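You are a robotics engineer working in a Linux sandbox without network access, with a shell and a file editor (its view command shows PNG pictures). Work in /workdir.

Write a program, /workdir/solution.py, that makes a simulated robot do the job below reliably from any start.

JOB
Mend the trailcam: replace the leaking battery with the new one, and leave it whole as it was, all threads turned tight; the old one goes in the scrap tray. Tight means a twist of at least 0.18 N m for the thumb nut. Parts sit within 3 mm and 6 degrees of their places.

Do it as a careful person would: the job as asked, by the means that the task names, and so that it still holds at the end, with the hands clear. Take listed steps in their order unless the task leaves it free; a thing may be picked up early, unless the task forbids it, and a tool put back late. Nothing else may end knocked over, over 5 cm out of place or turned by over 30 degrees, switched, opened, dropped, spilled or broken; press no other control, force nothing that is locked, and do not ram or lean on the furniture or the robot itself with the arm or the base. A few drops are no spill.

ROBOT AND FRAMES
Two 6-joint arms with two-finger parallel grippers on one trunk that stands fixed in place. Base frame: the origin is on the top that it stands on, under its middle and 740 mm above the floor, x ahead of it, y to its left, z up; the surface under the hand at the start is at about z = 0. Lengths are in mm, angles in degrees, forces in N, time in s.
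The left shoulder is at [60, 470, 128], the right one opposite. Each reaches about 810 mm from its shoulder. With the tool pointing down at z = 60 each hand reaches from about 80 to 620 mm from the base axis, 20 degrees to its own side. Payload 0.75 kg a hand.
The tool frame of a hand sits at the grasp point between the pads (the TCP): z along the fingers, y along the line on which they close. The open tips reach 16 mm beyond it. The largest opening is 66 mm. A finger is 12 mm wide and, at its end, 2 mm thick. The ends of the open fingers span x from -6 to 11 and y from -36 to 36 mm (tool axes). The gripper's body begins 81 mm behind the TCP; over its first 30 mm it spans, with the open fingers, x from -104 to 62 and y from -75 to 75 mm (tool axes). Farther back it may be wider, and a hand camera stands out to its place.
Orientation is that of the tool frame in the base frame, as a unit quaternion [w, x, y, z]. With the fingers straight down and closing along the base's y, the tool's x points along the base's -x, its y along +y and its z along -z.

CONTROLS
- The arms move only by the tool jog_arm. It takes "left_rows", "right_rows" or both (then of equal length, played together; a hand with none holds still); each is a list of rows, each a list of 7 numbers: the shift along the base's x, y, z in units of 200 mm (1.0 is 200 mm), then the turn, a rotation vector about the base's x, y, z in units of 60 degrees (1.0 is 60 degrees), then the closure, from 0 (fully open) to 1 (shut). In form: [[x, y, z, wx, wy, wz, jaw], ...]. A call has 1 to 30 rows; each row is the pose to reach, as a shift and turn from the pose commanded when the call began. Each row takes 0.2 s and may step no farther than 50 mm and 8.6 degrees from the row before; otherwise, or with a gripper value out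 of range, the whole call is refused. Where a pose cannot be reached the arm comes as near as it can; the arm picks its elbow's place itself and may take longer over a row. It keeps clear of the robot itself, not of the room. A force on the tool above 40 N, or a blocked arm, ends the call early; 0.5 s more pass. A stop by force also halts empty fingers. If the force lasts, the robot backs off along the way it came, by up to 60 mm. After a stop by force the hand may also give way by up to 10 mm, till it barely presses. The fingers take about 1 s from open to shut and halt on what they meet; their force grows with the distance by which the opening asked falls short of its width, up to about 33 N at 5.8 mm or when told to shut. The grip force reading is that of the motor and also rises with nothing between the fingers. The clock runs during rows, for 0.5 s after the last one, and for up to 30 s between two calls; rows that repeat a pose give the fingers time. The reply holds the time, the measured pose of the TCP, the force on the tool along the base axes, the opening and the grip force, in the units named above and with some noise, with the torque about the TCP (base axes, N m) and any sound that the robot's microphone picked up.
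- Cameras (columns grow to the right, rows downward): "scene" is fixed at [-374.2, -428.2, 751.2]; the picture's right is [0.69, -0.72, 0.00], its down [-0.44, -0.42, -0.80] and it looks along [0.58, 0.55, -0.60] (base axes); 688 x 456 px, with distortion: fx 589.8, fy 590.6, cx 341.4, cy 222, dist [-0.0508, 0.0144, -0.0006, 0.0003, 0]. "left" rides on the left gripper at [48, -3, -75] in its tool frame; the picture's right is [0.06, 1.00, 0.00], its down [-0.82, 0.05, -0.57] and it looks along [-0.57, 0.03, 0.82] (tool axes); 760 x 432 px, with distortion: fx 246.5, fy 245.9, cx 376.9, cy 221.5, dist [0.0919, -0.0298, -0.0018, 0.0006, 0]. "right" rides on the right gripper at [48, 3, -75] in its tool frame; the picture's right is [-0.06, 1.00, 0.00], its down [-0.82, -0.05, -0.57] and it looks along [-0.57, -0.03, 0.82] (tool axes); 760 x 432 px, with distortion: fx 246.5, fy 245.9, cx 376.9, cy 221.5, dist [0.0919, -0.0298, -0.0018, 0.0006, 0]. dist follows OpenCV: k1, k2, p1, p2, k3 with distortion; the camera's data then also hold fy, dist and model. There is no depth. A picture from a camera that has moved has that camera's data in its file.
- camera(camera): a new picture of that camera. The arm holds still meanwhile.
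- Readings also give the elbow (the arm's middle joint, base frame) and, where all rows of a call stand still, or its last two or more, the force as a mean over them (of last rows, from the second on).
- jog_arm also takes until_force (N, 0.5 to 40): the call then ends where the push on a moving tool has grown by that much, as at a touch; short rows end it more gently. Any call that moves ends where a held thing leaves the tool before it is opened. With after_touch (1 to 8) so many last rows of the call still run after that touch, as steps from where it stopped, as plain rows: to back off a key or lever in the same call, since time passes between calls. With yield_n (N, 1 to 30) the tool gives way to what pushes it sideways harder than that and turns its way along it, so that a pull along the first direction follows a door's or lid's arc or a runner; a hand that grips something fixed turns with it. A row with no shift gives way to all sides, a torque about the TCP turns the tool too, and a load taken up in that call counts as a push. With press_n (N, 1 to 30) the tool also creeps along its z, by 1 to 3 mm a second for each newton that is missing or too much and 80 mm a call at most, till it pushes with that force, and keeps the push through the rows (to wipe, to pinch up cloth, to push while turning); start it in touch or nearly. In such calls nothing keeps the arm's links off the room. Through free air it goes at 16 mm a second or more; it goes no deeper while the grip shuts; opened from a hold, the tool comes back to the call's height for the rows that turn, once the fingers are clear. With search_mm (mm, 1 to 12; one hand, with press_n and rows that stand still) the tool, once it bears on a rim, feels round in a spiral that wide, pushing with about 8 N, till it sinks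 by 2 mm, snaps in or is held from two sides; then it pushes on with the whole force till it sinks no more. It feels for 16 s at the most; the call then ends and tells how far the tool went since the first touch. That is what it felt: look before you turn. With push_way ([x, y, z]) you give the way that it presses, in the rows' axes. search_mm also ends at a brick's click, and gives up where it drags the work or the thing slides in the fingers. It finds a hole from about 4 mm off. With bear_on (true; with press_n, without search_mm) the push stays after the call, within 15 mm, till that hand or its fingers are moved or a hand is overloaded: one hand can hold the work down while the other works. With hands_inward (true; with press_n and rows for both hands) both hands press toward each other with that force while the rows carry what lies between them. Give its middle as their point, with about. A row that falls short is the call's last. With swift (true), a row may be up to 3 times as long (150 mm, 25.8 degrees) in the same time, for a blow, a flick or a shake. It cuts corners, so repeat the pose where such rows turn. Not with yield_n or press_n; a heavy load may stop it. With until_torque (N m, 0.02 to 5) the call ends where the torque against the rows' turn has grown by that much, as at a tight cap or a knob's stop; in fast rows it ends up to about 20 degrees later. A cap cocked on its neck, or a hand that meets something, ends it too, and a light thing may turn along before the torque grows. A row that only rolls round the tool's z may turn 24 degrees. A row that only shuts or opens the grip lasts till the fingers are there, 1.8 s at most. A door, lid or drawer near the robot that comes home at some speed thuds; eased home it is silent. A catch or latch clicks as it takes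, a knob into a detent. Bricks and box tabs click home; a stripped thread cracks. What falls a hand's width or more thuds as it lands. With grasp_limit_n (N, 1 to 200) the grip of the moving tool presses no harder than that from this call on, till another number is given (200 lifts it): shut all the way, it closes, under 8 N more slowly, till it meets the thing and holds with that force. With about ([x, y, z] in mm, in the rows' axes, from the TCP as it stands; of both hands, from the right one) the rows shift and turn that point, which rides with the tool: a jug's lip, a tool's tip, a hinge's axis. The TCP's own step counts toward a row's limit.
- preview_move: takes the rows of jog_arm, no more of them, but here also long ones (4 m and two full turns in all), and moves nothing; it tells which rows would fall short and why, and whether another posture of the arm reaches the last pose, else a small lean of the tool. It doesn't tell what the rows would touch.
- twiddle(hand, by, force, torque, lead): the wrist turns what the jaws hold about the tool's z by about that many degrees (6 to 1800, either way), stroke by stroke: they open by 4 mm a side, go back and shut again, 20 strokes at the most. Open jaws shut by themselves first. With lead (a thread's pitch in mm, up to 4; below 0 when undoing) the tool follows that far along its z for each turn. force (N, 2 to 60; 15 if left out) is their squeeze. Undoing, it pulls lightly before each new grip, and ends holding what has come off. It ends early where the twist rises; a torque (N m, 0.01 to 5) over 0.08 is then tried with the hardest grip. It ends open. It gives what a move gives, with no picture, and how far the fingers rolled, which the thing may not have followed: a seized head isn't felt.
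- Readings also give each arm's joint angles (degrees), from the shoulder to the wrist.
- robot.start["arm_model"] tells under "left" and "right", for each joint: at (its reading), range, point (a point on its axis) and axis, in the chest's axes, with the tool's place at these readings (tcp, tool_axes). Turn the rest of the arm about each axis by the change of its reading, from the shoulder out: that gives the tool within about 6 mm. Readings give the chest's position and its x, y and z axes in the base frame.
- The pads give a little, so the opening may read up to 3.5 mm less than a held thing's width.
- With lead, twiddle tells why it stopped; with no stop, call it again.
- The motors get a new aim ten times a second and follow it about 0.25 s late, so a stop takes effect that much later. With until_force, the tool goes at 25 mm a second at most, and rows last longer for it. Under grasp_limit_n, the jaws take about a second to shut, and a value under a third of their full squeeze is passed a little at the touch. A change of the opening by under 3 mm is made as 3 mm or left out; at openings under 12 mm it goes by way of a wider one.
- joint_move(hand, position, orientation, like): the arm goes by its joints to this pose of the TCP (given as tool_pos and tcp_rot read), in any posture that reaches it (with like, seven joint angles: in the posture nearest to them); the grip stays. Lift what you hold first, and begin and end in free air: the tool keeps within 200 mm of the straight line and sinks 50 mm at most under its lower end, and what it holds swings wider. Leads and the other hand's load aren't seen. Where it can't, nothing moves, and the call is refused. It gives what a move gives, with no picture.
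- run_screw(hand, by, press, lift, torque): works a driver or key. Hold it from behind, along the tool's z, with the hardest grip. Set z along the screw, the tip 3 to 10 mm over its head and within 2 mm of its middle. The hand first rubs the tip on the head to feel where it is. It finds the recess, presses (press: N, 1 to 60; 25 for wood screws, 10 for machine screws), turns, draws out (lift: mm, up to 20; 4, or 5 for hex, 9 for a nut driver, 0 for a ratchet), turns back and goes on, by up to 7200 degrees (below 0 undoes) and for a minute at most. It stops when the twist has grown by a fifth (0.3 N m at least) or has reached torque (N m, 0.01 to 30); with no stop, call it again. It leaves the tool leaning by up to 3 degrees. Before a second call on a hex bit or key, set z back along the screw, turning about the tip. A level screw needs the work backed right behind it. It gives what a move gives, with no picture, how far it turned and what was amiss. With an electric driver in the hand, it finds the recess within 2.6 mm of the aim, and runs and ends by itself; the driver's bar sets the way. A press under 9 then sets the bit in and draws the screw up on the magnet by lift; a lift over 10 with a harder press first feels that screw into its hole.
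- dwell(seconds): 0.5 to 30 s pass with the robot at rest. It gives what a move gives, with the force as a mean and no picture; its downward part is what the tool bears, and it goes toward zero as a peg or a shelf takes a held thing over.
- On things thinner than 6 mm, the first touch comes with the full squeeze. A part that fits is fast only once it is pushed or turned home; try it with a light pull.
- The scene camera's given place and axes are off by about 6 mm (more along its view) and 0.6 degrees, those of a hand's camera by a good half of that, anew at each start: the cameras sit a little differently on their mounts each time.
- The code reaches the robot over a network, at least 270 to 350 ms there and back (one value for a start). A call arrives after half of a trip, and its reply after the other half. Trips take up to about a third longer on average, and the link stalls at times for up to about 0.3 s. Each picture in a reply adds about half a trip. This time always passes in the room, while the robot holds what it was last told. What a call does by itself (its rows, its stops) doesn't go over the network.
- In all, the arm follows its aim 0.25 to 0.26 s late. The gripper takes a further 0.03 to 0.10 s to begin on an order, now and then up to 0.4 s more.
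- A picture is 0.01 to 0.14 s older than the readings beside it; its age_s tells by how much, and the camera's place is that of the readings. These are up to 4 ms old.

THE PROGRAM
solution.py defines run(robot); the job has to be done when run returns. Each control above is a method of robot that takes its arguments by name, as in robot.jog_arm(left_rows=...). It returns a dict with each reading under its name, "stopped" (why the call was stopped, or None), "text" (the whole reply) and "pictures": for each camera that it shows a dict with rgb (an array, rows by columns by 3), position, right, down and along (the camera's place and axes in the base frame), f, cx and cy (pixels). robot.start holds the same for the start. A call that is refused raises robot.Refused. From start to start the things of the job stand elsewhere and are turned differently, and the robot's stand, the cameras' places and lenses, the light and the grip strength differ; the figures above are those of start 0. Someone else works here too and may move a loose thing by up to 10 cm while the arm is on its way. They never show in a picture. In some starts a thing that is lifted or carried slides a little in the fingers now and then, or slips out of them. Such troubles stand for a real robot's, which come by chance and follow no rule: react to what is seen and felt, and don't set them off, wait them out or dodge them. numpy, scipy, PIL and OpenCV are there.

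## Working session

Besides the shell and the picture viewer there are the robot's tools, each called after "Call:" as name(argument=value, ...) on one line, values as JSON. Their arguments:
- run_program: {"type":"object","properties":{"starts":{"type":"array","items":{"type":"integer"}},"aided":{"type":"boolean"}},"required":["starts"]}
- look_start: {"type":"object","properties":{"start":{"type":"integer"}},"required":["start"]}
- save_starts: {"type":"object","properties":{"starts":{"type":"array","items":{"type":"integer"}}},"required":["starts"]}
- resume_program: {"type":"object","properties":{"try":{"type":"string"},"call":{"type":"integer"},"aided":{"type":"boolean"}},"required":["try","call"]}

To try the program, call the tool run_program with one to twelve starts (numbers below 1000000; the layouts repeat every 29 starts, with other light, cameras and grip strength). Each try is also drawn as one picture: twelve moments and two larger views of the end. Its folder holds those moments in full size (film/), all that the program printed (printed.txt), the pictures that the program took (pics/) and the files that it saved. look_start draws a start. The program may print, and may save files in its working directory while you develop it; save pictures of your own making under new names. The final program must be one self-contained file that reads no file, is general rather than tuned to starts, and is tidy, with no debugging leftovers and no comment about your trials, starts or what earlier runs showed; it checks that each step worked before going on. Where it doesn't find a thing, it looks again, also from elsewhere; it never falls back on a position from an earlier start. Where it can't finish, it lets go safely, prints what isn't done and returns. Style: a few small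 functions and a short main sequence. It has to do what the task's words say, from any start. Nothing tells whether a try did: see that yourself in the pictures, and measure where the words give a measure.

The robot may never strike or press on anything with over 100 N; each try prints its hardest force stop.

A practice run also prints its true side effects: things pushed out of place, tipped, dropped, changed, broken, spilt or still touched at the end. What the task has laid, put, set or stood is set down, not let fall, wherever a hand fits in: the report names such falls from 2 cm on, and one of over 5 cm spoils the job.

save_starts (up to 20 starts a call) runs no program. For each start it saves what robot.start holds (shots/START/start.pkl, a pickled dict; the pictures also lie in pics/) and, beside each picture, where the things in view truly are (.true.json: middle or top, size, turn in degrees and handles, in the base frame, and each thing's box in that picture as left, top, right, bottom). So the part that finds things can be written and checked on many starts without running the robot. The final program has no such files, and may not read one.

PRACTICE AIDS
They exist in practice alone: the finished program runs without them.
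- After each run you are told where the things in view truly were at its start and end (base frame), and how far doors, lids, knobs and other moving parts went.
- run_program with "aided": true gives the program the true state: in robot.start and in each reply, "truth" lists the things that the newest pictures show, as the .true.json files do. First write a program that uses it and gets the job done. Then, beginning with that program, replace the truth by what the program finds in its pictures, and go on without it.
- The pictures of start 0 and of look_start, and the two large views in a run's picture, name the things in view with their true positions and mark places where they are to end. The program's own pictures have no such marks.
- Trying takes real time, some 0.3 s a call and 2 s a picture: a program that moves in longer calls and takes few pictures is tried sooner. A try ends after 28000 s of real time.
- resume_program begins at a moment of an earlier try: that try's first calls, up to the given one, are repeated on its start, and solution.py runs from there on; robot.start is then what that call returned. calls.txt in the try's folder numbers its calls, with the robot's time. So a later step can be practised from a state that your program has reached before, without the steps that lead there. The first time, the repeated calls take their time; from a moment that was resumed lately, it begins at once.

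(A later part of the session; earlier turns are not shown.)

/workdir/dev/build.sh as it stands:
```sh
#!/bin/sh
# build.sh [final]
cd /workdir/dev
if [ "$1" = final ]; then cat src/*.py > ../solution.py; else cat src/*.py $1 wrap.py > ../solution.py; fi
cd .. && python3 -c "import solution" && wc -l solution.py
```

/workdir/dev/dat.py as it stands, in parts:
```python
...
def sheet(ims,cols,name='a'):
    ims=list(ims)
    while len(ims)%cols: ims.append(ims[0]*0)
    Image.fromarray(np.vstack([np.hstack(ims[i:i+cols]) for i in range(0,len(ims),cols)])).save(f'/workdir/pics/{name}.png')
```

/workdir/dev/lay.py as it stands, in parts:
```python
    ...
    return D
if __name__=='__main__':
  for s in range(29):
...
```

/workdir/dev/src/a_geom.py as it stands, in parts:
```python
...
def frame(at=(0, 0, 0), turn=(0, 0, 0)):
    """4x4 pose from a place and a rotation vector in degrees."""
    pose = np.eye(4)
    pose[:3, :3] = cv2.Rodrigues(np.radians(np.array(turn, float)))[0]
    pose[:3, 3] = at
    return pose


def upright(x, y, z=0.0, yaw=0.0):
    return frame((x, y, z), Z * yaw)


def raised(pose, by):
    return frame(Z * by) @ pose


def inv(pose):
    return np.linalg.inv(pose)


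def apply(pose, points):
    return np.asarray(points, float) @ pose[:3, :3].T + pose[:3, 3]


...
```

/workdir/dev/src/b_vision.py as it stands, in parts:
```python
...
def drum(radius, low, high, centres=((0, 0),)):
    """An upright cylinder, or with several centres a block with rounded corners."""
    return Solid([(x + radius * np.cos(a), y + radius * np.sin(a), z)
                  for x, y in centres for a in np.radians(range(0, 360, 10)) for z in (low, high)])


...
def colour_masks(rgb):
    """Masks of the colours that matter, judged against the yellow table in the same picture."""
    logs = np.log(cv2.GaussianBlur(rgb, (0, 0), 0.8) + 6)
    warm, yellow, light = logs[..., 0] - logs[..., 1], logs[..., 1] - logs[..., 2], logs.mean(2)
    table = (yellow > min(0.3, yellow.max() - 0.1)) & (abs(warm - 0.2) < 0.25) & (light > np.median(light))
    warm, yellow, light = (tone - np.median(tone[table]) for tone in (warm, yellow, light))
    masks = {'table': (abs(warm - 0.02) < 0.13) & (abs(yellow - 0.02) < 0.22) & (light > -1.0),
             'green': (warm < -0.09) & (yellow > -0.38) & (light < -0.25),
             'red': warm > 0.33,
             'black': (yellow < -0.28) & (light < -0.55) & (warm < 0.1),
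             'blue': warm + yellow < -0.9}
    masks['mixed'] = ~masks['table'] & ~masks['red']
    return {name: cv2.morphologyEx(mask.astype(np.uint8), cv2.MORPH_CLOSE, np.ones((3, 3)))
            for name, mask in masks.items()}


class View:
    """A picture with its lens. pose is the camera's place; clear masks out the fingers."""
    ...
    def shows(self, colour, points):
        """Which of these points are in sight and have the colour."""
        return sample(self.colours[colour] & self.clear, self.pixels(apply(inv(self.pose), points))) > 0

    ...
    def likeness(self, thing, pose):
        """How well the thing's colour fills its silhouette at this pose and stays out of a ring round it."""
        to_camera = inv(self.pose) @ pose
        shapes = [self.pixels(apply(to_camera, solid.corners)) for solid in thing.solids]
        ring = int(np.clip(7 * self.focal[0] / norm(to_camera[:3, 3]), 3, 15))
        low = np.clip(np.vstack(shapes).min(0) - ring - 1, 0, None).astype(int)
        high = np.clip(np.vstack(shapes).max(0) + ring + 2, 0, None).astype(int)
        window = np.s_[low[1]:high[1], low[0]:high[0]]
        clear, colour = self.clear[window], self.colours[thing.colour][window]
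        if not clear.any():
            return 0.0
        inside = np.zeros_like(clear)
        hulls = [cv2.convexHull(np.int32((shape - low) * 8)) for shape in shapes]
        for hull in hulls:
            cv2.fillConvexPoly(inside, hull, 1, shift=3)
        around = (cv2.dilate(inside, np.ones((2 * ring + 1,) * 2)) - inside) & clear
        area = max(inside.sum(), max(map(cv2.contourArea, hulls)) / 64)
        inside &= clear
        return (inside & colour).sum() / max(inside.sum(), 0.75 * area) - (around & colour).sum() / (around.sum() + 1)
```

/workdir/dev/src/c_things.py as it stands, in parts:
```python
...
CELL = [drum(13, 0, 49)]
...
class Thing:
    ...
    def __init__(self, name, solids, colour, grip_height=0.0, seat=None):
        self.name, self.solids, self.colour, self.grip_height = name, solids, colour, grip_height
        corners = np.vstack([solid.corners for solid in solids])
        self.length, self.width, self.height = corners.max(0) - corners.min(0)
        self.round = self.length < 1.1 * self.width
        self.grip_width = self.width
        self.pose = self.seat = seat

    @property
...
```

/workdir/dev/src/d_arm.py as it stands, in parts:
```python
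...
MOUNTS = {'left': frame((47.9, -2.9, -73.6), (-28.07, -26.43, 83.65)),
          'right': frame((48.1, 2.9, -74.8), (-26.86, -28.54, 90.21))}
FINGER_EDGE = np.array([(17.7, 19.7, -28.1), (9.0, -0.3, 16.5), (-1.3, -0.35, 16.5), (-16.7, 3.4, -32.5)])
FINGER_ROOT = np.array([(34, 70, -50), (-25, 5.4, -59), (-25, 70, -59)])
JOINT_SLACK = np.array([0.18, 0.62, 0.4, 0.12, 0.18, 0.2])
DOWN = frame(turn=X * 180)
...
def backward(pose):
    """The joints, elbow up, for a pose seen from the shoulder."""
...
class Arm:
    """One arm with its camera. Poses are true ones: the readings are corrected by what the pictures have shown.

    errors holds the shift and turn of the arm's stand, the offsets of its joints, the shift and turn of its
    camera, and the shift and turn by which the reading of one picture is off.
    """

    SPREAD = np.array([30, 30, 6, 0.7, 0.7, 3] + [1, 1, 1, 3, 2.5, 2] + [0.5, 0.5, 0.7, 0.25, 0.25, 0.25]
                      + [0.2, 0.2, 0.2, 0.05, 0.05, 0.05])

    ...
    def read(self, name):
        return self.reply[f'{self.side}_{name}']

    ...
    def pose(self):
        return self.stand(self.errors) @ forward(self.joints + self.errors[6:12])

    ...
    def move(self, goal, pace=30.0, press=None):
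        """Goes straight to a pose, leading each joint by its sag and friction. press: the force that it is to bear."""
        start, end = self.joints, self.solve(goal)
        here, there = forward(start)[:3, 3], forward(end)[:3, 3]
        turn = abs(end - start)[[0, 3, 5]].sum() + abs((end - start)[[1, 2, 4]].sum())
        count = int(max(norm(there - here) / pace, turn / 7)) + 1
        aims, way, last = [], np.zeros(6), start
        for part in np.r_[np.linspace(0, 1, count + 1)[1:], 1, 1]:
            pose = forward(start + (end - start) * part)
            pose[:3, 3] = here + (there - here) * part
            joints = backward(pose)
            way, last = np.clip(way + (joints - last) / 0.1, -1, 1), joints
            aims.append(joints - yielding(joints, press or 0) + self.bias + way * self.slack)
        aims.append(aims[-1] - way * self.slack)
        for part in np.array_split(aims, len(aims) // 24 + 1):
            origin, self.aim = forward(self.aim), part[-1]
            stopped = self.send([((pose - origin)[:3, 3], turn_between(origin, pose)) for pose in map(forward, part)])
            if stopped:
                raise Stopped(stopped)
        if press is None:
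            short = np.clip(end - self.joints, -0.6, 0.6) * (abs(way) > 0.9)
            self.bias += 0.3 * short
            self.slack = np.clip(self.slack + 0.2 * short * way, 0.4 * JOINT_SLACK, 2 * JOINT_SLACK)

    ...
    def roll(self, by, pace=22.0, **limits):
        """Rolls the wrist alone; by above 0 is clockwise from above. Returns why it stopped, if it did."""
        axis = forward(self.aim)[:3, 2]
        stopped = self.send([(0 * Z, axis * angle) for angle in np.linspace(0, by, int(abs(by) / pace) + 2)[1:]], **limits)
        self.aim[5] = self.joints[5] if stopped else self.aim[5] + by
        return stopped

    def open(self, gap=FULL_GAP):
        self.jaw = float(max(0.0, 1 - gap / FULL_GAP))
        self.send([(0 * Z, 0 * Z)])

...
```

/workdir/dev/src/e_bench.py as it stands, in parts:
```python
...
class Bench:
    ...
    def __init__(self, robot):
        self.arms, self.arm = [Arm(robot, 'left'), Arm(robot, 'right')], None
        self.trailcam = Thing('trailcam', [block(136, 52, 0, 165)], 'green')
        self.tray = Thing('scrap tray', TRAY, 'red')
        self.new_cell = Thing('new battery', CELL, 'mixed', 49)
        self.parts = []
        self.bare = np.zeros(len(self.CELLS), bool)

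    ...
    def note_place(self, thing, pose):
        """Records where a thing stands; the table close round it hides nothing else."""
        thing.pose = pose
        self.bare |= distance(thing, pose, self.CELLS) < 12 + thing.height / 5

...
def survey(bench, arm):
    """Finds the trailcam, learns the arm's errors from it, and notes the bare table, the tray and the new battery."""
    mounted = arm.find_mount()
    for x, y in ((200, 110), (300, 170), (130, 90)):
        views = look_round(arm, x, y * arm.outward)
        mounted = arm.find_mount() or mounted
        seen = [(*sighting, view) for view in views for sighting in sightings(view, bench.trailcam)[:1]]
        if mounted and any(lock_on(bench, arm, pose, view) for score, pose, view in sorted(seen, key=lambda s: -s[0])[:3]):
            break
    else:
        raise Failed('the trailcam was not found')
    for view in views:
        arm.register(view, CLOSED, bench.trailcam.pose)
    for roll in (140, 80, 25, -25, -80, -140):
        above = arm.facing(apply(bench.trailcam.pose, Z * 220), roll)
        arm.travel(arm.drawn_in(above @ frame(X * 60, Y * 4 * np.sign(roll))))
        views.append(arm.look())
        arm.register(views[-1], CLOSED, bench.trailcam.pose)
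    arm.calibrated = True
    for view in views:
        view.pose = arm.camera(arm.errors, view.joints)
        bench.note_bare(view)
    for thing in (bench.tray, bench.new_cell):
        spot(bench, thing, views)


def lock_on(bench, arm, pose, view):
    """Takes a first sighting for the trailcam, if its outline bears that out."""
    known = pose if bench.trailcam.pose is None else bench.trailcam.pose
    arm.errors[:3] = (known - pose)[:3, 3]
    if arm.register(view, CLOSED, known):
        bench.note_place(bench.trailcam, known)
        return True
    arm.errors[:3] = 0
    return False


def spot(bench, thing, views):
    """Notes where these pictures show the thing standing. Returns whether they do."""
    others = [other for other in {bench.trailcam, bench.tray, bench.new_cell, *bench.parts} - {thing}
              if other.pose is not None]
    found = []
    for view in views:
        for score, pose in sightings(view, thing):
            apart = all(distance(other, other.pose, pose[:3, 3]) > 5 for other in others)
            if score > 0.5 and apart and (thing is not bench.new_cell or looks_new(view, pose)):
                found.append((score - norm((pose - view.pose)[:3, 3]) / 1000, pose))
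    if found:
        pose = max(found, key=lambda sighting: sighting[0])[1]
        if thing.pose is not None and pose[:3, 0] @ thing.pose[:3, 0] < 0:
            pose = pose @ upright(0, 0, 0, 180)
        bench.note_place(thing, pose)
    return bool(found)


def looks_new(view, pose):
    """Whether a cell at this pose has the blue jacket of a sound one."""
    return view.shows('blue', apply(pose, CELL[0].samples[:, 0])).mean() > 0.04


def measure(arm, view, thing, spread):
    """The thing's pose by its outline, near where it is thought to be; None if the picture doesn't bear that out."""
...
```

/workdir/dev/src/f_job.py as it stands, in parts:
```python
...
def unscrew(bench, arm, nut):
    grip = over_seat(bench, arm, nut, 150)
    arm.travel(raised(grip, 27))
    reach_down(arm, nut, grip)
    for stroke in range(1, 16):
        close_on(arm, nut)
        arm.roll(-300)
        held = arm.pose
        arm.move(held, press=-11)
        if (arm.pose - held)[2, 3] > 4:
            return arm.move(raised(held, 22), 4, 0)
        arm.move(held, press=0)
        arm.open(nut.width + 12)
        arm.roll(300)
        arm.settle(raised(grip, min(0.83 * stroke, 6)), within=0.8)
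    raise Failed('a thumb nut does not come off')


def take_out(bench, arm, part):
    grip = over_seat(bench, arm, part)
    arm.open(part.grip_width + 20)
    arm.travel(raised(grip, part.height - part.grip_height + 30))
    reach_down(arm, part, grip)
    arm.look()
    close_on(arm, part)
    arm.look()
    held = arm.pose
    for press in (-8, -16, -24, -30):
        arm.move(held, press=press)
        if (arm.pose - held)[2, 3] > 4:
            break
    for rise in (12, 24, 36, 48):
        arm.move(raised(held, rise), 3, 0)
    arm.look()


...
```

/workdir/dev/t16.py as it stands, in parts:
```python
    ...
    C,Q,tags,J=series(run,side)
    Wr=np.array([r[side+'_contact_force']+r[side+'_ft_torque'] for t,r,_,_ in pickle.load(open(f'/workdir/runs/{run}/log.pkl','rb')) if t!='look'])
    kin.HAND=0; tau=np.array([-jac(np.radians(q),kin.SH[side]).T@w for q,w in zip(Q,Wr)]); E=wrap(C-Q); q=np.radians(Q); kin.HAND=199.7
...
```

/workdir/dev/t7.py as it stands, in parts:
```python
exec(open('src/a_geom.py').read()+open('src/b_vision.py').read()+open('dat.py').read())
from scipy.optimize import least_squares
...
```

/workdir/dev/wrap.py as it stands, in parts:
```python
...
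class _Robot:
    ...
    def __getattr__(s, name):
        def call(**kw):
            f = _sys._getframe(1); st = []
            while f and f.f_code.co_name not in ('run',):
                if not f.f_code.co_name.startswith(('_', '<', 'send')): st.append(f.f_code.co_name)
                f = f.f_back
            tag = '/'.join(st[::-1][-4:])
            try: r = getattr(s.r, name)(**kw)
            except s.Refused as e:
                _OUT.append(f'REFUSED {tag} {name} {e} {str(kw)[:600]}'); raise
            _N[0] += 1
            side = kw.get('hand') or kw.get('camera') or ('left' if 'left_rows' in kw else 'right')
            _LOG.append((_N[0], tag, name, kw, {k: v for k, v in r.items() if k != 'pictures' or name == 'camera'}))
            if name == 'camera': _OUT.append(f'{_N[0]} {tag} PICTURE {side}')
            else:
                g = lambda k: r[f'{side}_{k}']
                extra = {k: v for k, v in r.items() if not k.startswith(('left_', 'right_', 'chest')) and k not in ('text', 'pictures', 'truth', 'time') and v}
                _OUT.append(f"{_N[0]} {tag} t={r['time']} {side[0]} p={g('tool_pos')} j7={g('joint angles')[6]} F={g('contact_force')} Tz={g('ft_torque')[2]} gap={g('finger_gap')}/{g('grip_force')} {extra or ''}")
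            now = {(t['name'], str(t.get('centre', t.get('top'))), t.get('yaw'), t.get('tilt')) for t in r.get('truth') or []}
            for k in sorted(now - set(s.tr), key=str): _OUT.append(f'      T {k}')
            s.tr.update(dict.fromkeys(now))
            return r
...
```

```bash
cd /workdir/dev && cat > see.py <<'EOF'
"""see.py RUN [n n n | tag=regex] [crop=l,t,r,b] [s=scale] [c=cols] [masks] [raw]"""
import sys,re,glob,pickle
exec(''.join(open(f).read() for f in sorted(glob.glob('/workdir/dev/src/*.py'))))
from PIL import Image
np.set_printoptions(precision=2,suppress=True,linewidth=200)
def load(run):
    d=glob.glob(f'/workdir/runs/{run}')[0]; LOG,FITS,CAL=pickle.load(open(d+'/log.pkl','rb')); cal={c[0]:c for c in CAL}; out={}; last=None
    for n,tag,name,kw,r in LOG:
        if name=='camera': out[n]=dict(n=n,tag=tag,pic=r['pictures'][kw['camera']],fits=[f for f in FITS if f[0]==n],cal=cal.get(n),truth=r.get('truth'),last=last)
        else: last=r
    return out
def view(e):
    p=dict(e['pic']); p['rgb']=cv2.imdecode(p['rgb'],1); v=View(p); v.raw=p['rgb']; v.n=e['n']
    if e['cal']:
        v.joints=backward(inv(frame((60,470 if e['cal'][1]=='left' else -470,128)))@v.pose@inv(MOUNTS[e['cal'][1]]))
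        v.pose=e['cal'][5]; v.clear=np.unpackbits(e['cal'][6])[:v.clear.size].reshape(v.clear.shape)
    return v
def maskim(v):
    im=np.full(v.raw.shape,200,np.uint8)
    for k,c in(('table',(230,200,60)),('green',(0,160,0)),('red',(255,0,0)),('black',(0,0,0)),('blue',(0,0,255))): im[v.colours[k]>0]=c
    im[v.clear==0]//=2; return im
def tile(v,pts=(),s=1,crop=(0,0,760,432),text='',img=None):
    l,t,r,b=crop; img=((v.raw/255)**.75*255).astype(np.uint8) if img is None else img
    im=cv2.resize(img[t:b,l:r],None,fx=s,fy=s,interpolation=cv2.INTER_CUBIC)
    for u in pts:
        u=np.round((u-(l,t)+.5)*s-1).astype(int)
        if 0<=u[0]<im.shape[1] and 0<=u[1]<im.shape[0]: im[u[1]:u[1]+2,u[0]:u[0]+2]=(0,255,255)
    cv2.putText(im,text,(3,14),0,.45,(0,0,0),3); cv2.putText(im,text,(3,14),0,.45,(255,255,255),1); return im
def sheet(ims,cols,name='a'):
    ims=list(ims)
    while len(ims)%cols: ims.append(ims[0]*0)
    Image.fromarray(np.vstack([np.hstack(ims[i:i+cols]) for i in range(0,len(ims),cols)])).save(f'/workdir/pics/{name}.png')
if __name__=='__main__':
    o=dict(a.split('=',1) for a in sys.argv[2:] if '=' in a); ims=[]
    for run in sys.argv[1].split(','):
      E=load(run); ns=[int(a) for a in sys.argv[2:] if a.isdigit()]+[n for n in E if 'tag' in o and re.search(o['tag'],E[n]['tag'])]
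      crop=tuple(map(int,o.get('crop','0,0,760,432').split(','))); s=float(o.get('s',1))
      for n in ns[:int(o.get('max',99))]:
        e=E[n]; v=view(e); f=max(e['fits'],key=lambda f:f[1]) if e['fits'] and 'best' in sys.argv else e['fits'][-1] if e['fits'] else None
        ims.append(tile(v,f[2] if f and 'raw' not in sys.argv else (),s,crop,f"{run[9:]}:{n} {e['tag'][-24:]} "+('%.2f'%f[1] if f else '')))
        if 'masks' in sys.argv: ims.append(tile(v,(),s,crop,'',maskim(v)))
    sheet(ims,int(o.get('c',2)),o.get('o','a'))
EOF
python3 - <<'EOF'
import re
def sub(p,a,b):
    p='/workdir/dev/'+p; s=open(p).read(); assert a in s,a; open(p,'w').write(s.replace(a,b))
sub('src/f_job.py','''        arm.move(held, press=-11)
        if (arm.pose - held)[2, 3] > 4:
            return''','''        arm.move(raised(held, 3), press=-6)
        if (arm.pose - held)[2, 3] > 2.5:
            return''')
sub('src/f_job.py','''        arm.move(held, press=0)
        arm.open(nut.width + 12)
        arm.roll(300)''','''        arm.move(held, press=0)
        arm.open(nut.width + 12)
        arm.roll(300)''')
sub('src/f_job.py','arm.move(held, press=-11)','arm.move(raised(held, 3), press=-6)')
sub('src/f_job.py','''(-8, -16, -24, -30):
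        arm.move(held, press=press)''','''(-4, -12, -20, -26):
        arm.move(raised(held, 3), press=press)''')
sub('src/d_arm.py','0.4 * JOINT_SLACK, 2 * JOINT_SLACK','0.4 * JOINT_SLACK, 1.8 * JOINT_SLACK')
sub('src/d_arm.py','[0.18, 0.62, 0.4, 0.12, 0.18, 0.2]','[0.2, 0.65, 0.45, 0.1, 0.3, 0.25]')
sub('src/e_bench.py','''    arm.calibrated = True
''','''    if not any(other.calibrated for other in bench.arms):
        bench.note_place(bench.trailcam, upright(*-arm.errors[:2]) @ bench.trailcam.pose)
        arm.errors[:2] = 0
    arm.calibrated = True
''')
sub('src/e_bench.py','bench.note_place(bench.trailcam, known)','bench.trailcam.pose = known')
sub('wrap.py',"('left_', 'right_', 'chest')","('left', 'right', 'chest')")
EOF
cat > sub.py <<'EOF'
def sub(p,a,b):
    p='/workdir/dev/'+p; s=open(p).read(); assert a in s,a; open(p,'w').write(s.replace(a,b))
EOF
grep PICT ../runs/010_start2/out.txt | head -13; python3 see.py 010_start2 4 10 26 masks
```

```text
2 use/survey/find_mount PICTURE left
5 use/survey/look_round/look PICTURE left
7 use/survey/look_round/look PICTURE left
9 use/survey/look_round/look PICTURE left
11 use/survey/look_round/look PICTURE left
13 use/survey/look_round/look PICTURE left
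14 use/survey/find_mount PICTURE left
16 use/survey/look PICTURE left
18 use/survey/look PICTURE left
20 use/survey/look PICTURE left
22 use/survey/look PICTURE left
24 use/survey/look PICTURE left
26 use/survey/look PICTURE leftTraceback (most recent call last):
  File "/workdir/dev/see.py", line 39, in <module>
    e=E[n]; v=view(e); f=max(e['fits'],key=lambda f:f[1]) if e['fits'] and 'best' in sys.argv else e['fits'][-1] if e['fits'] else None
      ~^^^
KeyError: 4
```

View /workdir/pics/a.png

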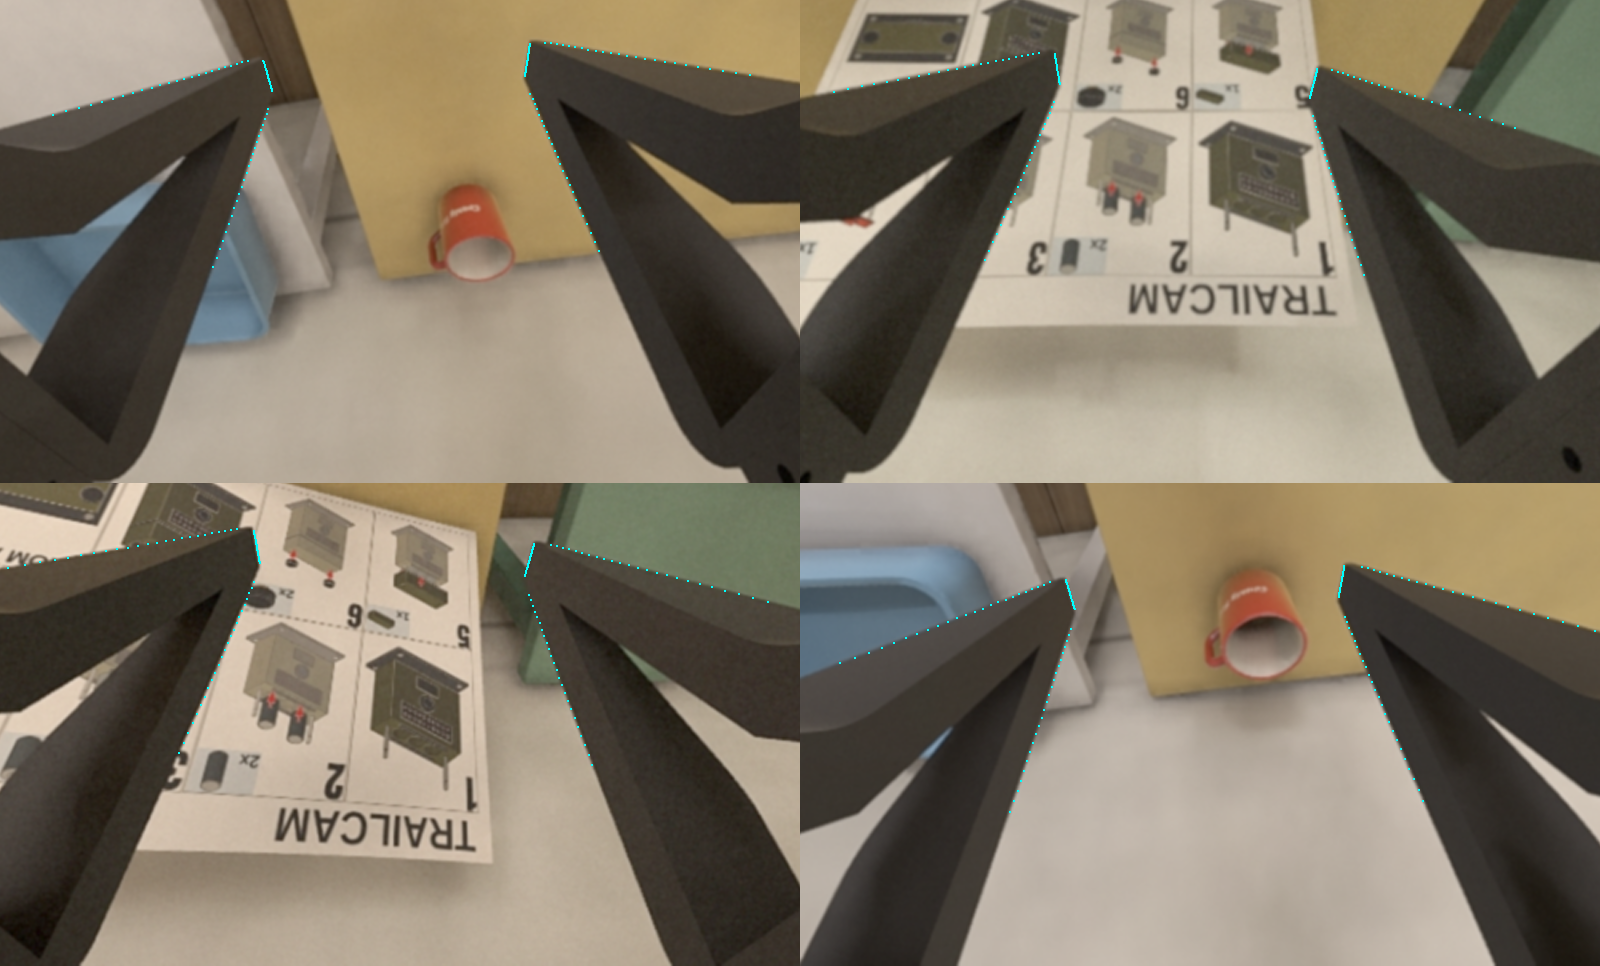

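```bash
cd /workdir/dev && python3 see.py 010_start2 5 11 26 masks
```

```text
(no output)
```

View /workdir/pics/a.png

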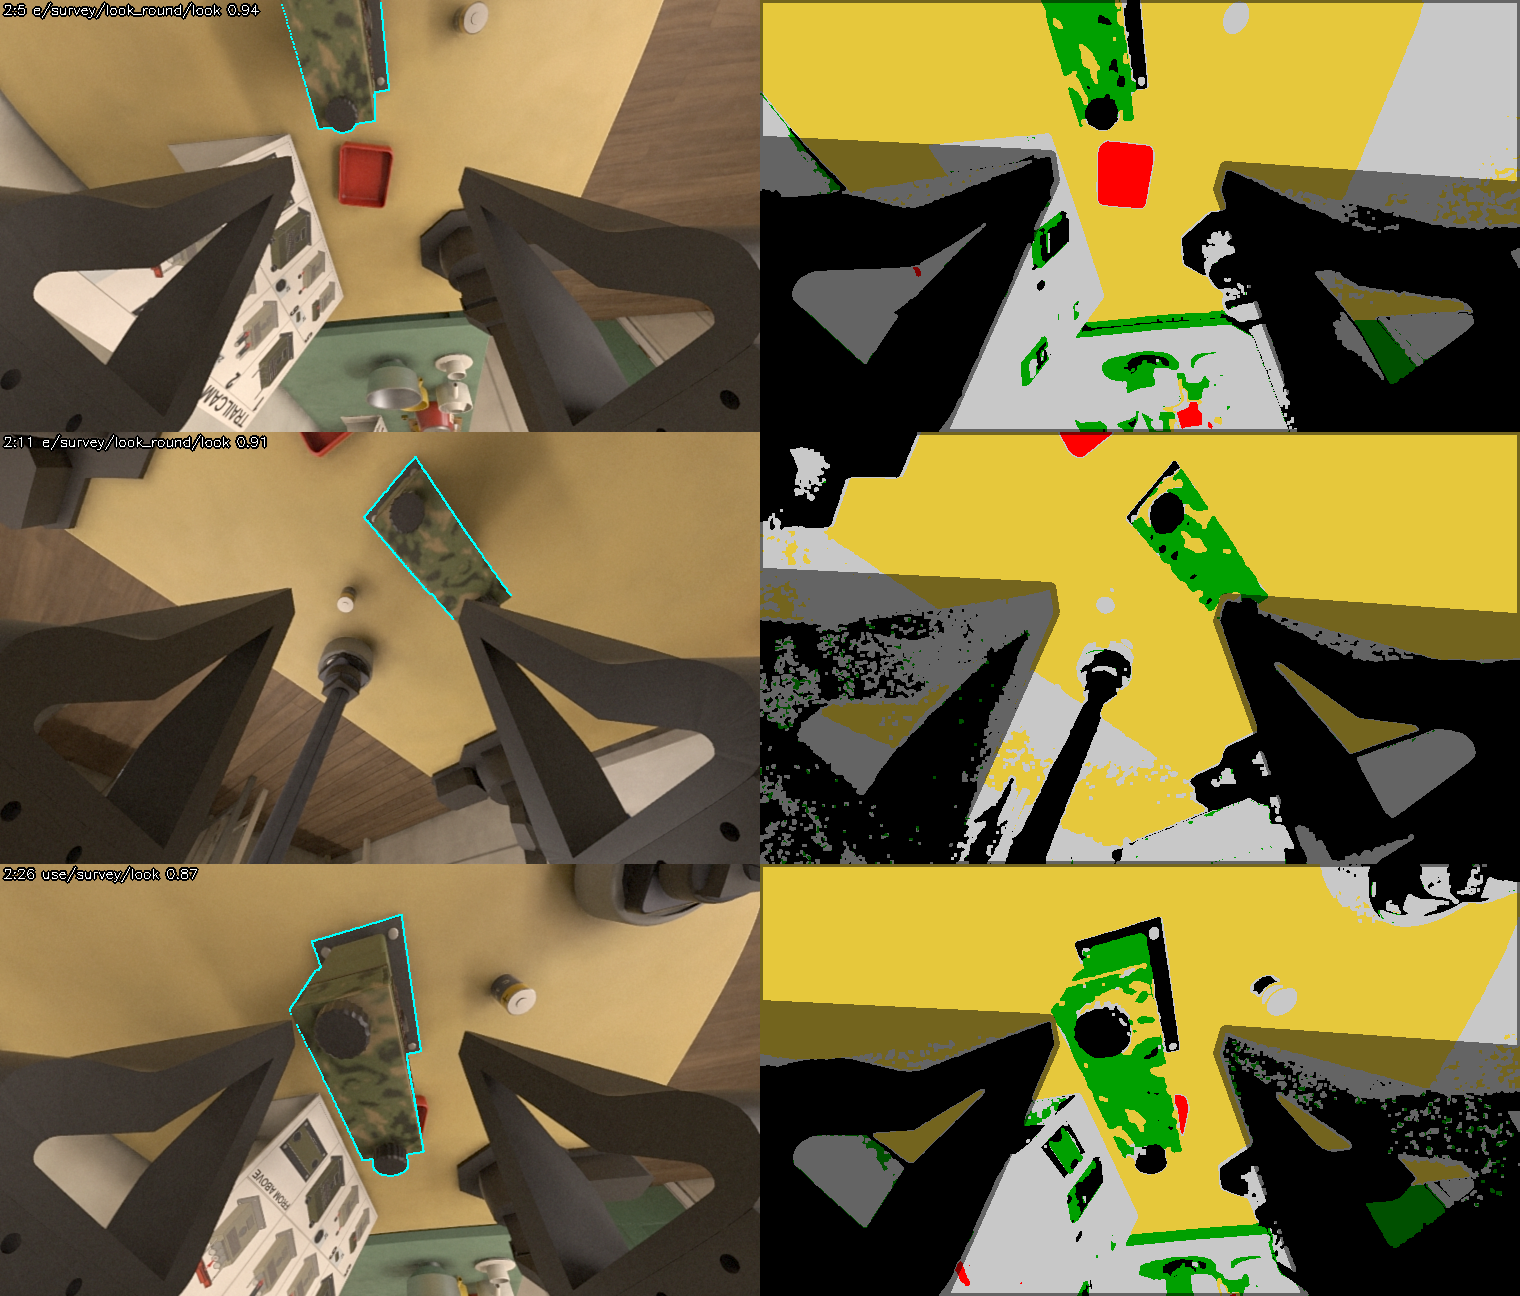

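```bash
cd /workdir/dev && python3 - <<'EOF'
from sub import sub
sub('src/b_vision.py',"""             'blue': warm + yellow < -0.9}
    masks['mixed'] = ~masks['table'] & ~masks['red']
""","""             'silver': (yellow < -0.2) & (light > -0.55) & (warm < 0.1)}
""")
sub('src/b_vision.py',"for solid in thing.solids]\n        ring","for solid in thing.patch]\n        ring")
sub('src/c_things.py',"        self.grip_width = self.width\n","        self.grip_width = self.width\n        self.patch = [drum(13, 47, 49)] if solids is CELL else solids\n")
sub('src/e_bench.py',"'mixed', 49","'silver', 49")
sub('src/f_job.py',"'mixed'","'silver'")
sub('src/e_bench.py'," and (thing is not bench.new_cell or looks_new(view, pose))","")
sub('src/e_bench.py','''def looks_new(view, pose):
    """Whether a cell at this pose has the blue jacket of a sound one."""
    return view.shows('blue', apply(pose, CELL[0].samples[:, 0])).mean() > 0.04


''','')
sub('src/d_arm.py','(34, 70, -50)','(31, 70, -50)')
sub('see.py',"('blue',(0,0,255))","('silver',(150,200,255))")
EOF
./build.sh
```

```text
980 solution.py
```

Call:
run_program(starts=[4,2], aided=true)

```text
start 4: the program ran to its end; ended at 713 s after 337 calls; force stops 1, the hardest at 47 N; side effects: none; picture: runs/011_start4/film.png
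truly, at the start (base frame, mm): new battery middle [290.0, 237.0, 25.0], turned -164.0 degrees; top cover middle [240.0, 70.0, 145.0], turned -90.0 degrees; thumb nut middle [240.0, 126.0, 174.0], turned -90.0 degrees; thumb nut middle [240.0, 14.0, 174.0], turned -90.0 degrees; cam scrap top [101.0, 249.0, 4.0], turned -108.0 degrees; leaflet middle [513.0, 471.0, 133.0], turned -91.0 degrees; mug middle [598.0, -443.0, 48.0], turned -60.0 degrees; scrap tray middle [101.0, 249.0, 13.0], turned -108.0 degrees
truly, at the end (base frame, mm): battery middle [240.0, 100.0, 122.0], turned -90.0 degrees; battery middle [240.0, 40.0, 122.0], turned -90.0 degrees; new battery middle [239.0, 69.0, 122.0], turned 19.0 degrees; contact bar middle [399.0, 71.0, 6.0], turned -1.0 degrees; top cover middle [271.0, 379.0, 20.0], turned -135.0 degrees; thumb nut middle [95.0, 100.0, 9.0], turned 132.0 degrees; thumb nut middle [369.0, 157.0, 9.0], turned 70.0 degrees; leaking battery middle [101.0, 250.0, 29.0], turned -76.0 degrees; cam scrap top [101.0, 248.0, 4.0], turned -108.0 degrees; scrap tray middle [101.0, 248.0, 13.0], turned -108.0 degrees; mug middle [598.0, -443.0, 48.0], turned -60.0 degrees
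Traceback (most recent call last):
  File "solution.py", line 973, in run
    try: _run(_Robot(robot))
         ~~~~^^^^^^^^^^^^^^^
  File "solution.py", line 909, in run
    let_go(arm)
    ~~~~~~^^^^^
  File "solution.py", line 724, in let_go
    arm.move(raised(arm.pose, thing.height - thing.grip_height + 30), 8)
    ~~~~~~~~^^^^^^^^^^^^^^^^^^^^^^^^^^^^^^^^^^^^^^^^^^^^^^^^^^^^^^^^^^^^
  File "solution.py", line 954, in _new
    r = old(*a, **k); t = say(r, *a, **k)
  File "solution.py", line 470, in move
    raise Stopped(stopped)
<run_path>.Stopped: stopped in row 4 (left hand): the force on the tool passed its limit at 47 N (the readings are from after the stop); the commanded pose is now the measured one

start 2: the program ran to its end; ended at 488 s after 235 calls; force stops 0; side effects: cam bridge is still touched; picture: runs/011_start2/film.png
truly, at the start (base frame, mm): new battery middle [99.0, 87.0, 25.0], turned 165.0 degrees; top cover middle [240.0, 70.0, 145.0], turned -90.0 degrees; thumb nut middle [240.0, 126.0, 174.0], turned -90.0 degrees; thumb nut middle [240.0, 14.0, 174.0], turned -90.0 degrees; cam scrap top [251.0, 267.0, 4.0], turned 75.0 degrees; leaflet middle [457.0, 391.0, 133.0], turned -92.0 degrees; scrap tray middle [251.0, 267.0, 13.0], turned 75.0 degrees; mug middle [598.0, -443.0, 48.0], turned -60.0 degrees
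truly, at the end (base frame, mm): battery middle [240.0, 100.0, 122.0], turned -90.0 degrees; battery middle [240.0, 40.0, 122.0], turned -90.0 degrees; new battery middle [99.0, 87.0, 25.0], turned 165.0 degrees; contact bar middle [240.0, 70.0, 153.0], turned -90.0 degrees; top cover middle [265.0, 576.0, 20.0], turned 90.0 degrees; thumb nut middle [121.0, 193.0, 9.0], turned -66.0 degrees; thumb nut middle [362.0, 78.0, 9.0], turned 71.0 degrees; leaking battery middle [240.0, 70.0, 122.0], turned -90.0 degrees; cam scrap top [251.0, 267.0, 4.0], turned 75.0 degrees; scrap tray middle [251.0, 267.0, 13.0], turned 75.0 degrees; leaflet middle [457.0, 391.0, 133.0], turned -92.0 degrees; mug middle [598.0, -443.0, 48.0], turned -60.0 degrees
Traceback (most recent call last):
  File "solution.py", line 973, in run
    try: _run(_Robot(robot))
         ~~~~^^^^^^^^^^^^^^^
  File "solution.py", line 898, in run
    take_out(bench, arm, part)
    ~~~~~~~~^^^^^^^^^^^^^^^^^^
  File "solution.py", line 766, in take_out
    close_on(arm, part)
    ~~~~~~~~^^^^^^^^^^^
  File "solution.py", line 716, in close_on
    raise Failed(f'the fingers did not close on the {thing.name}')
<run_path>.Failed: the fingers did not close on the contact bar
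```

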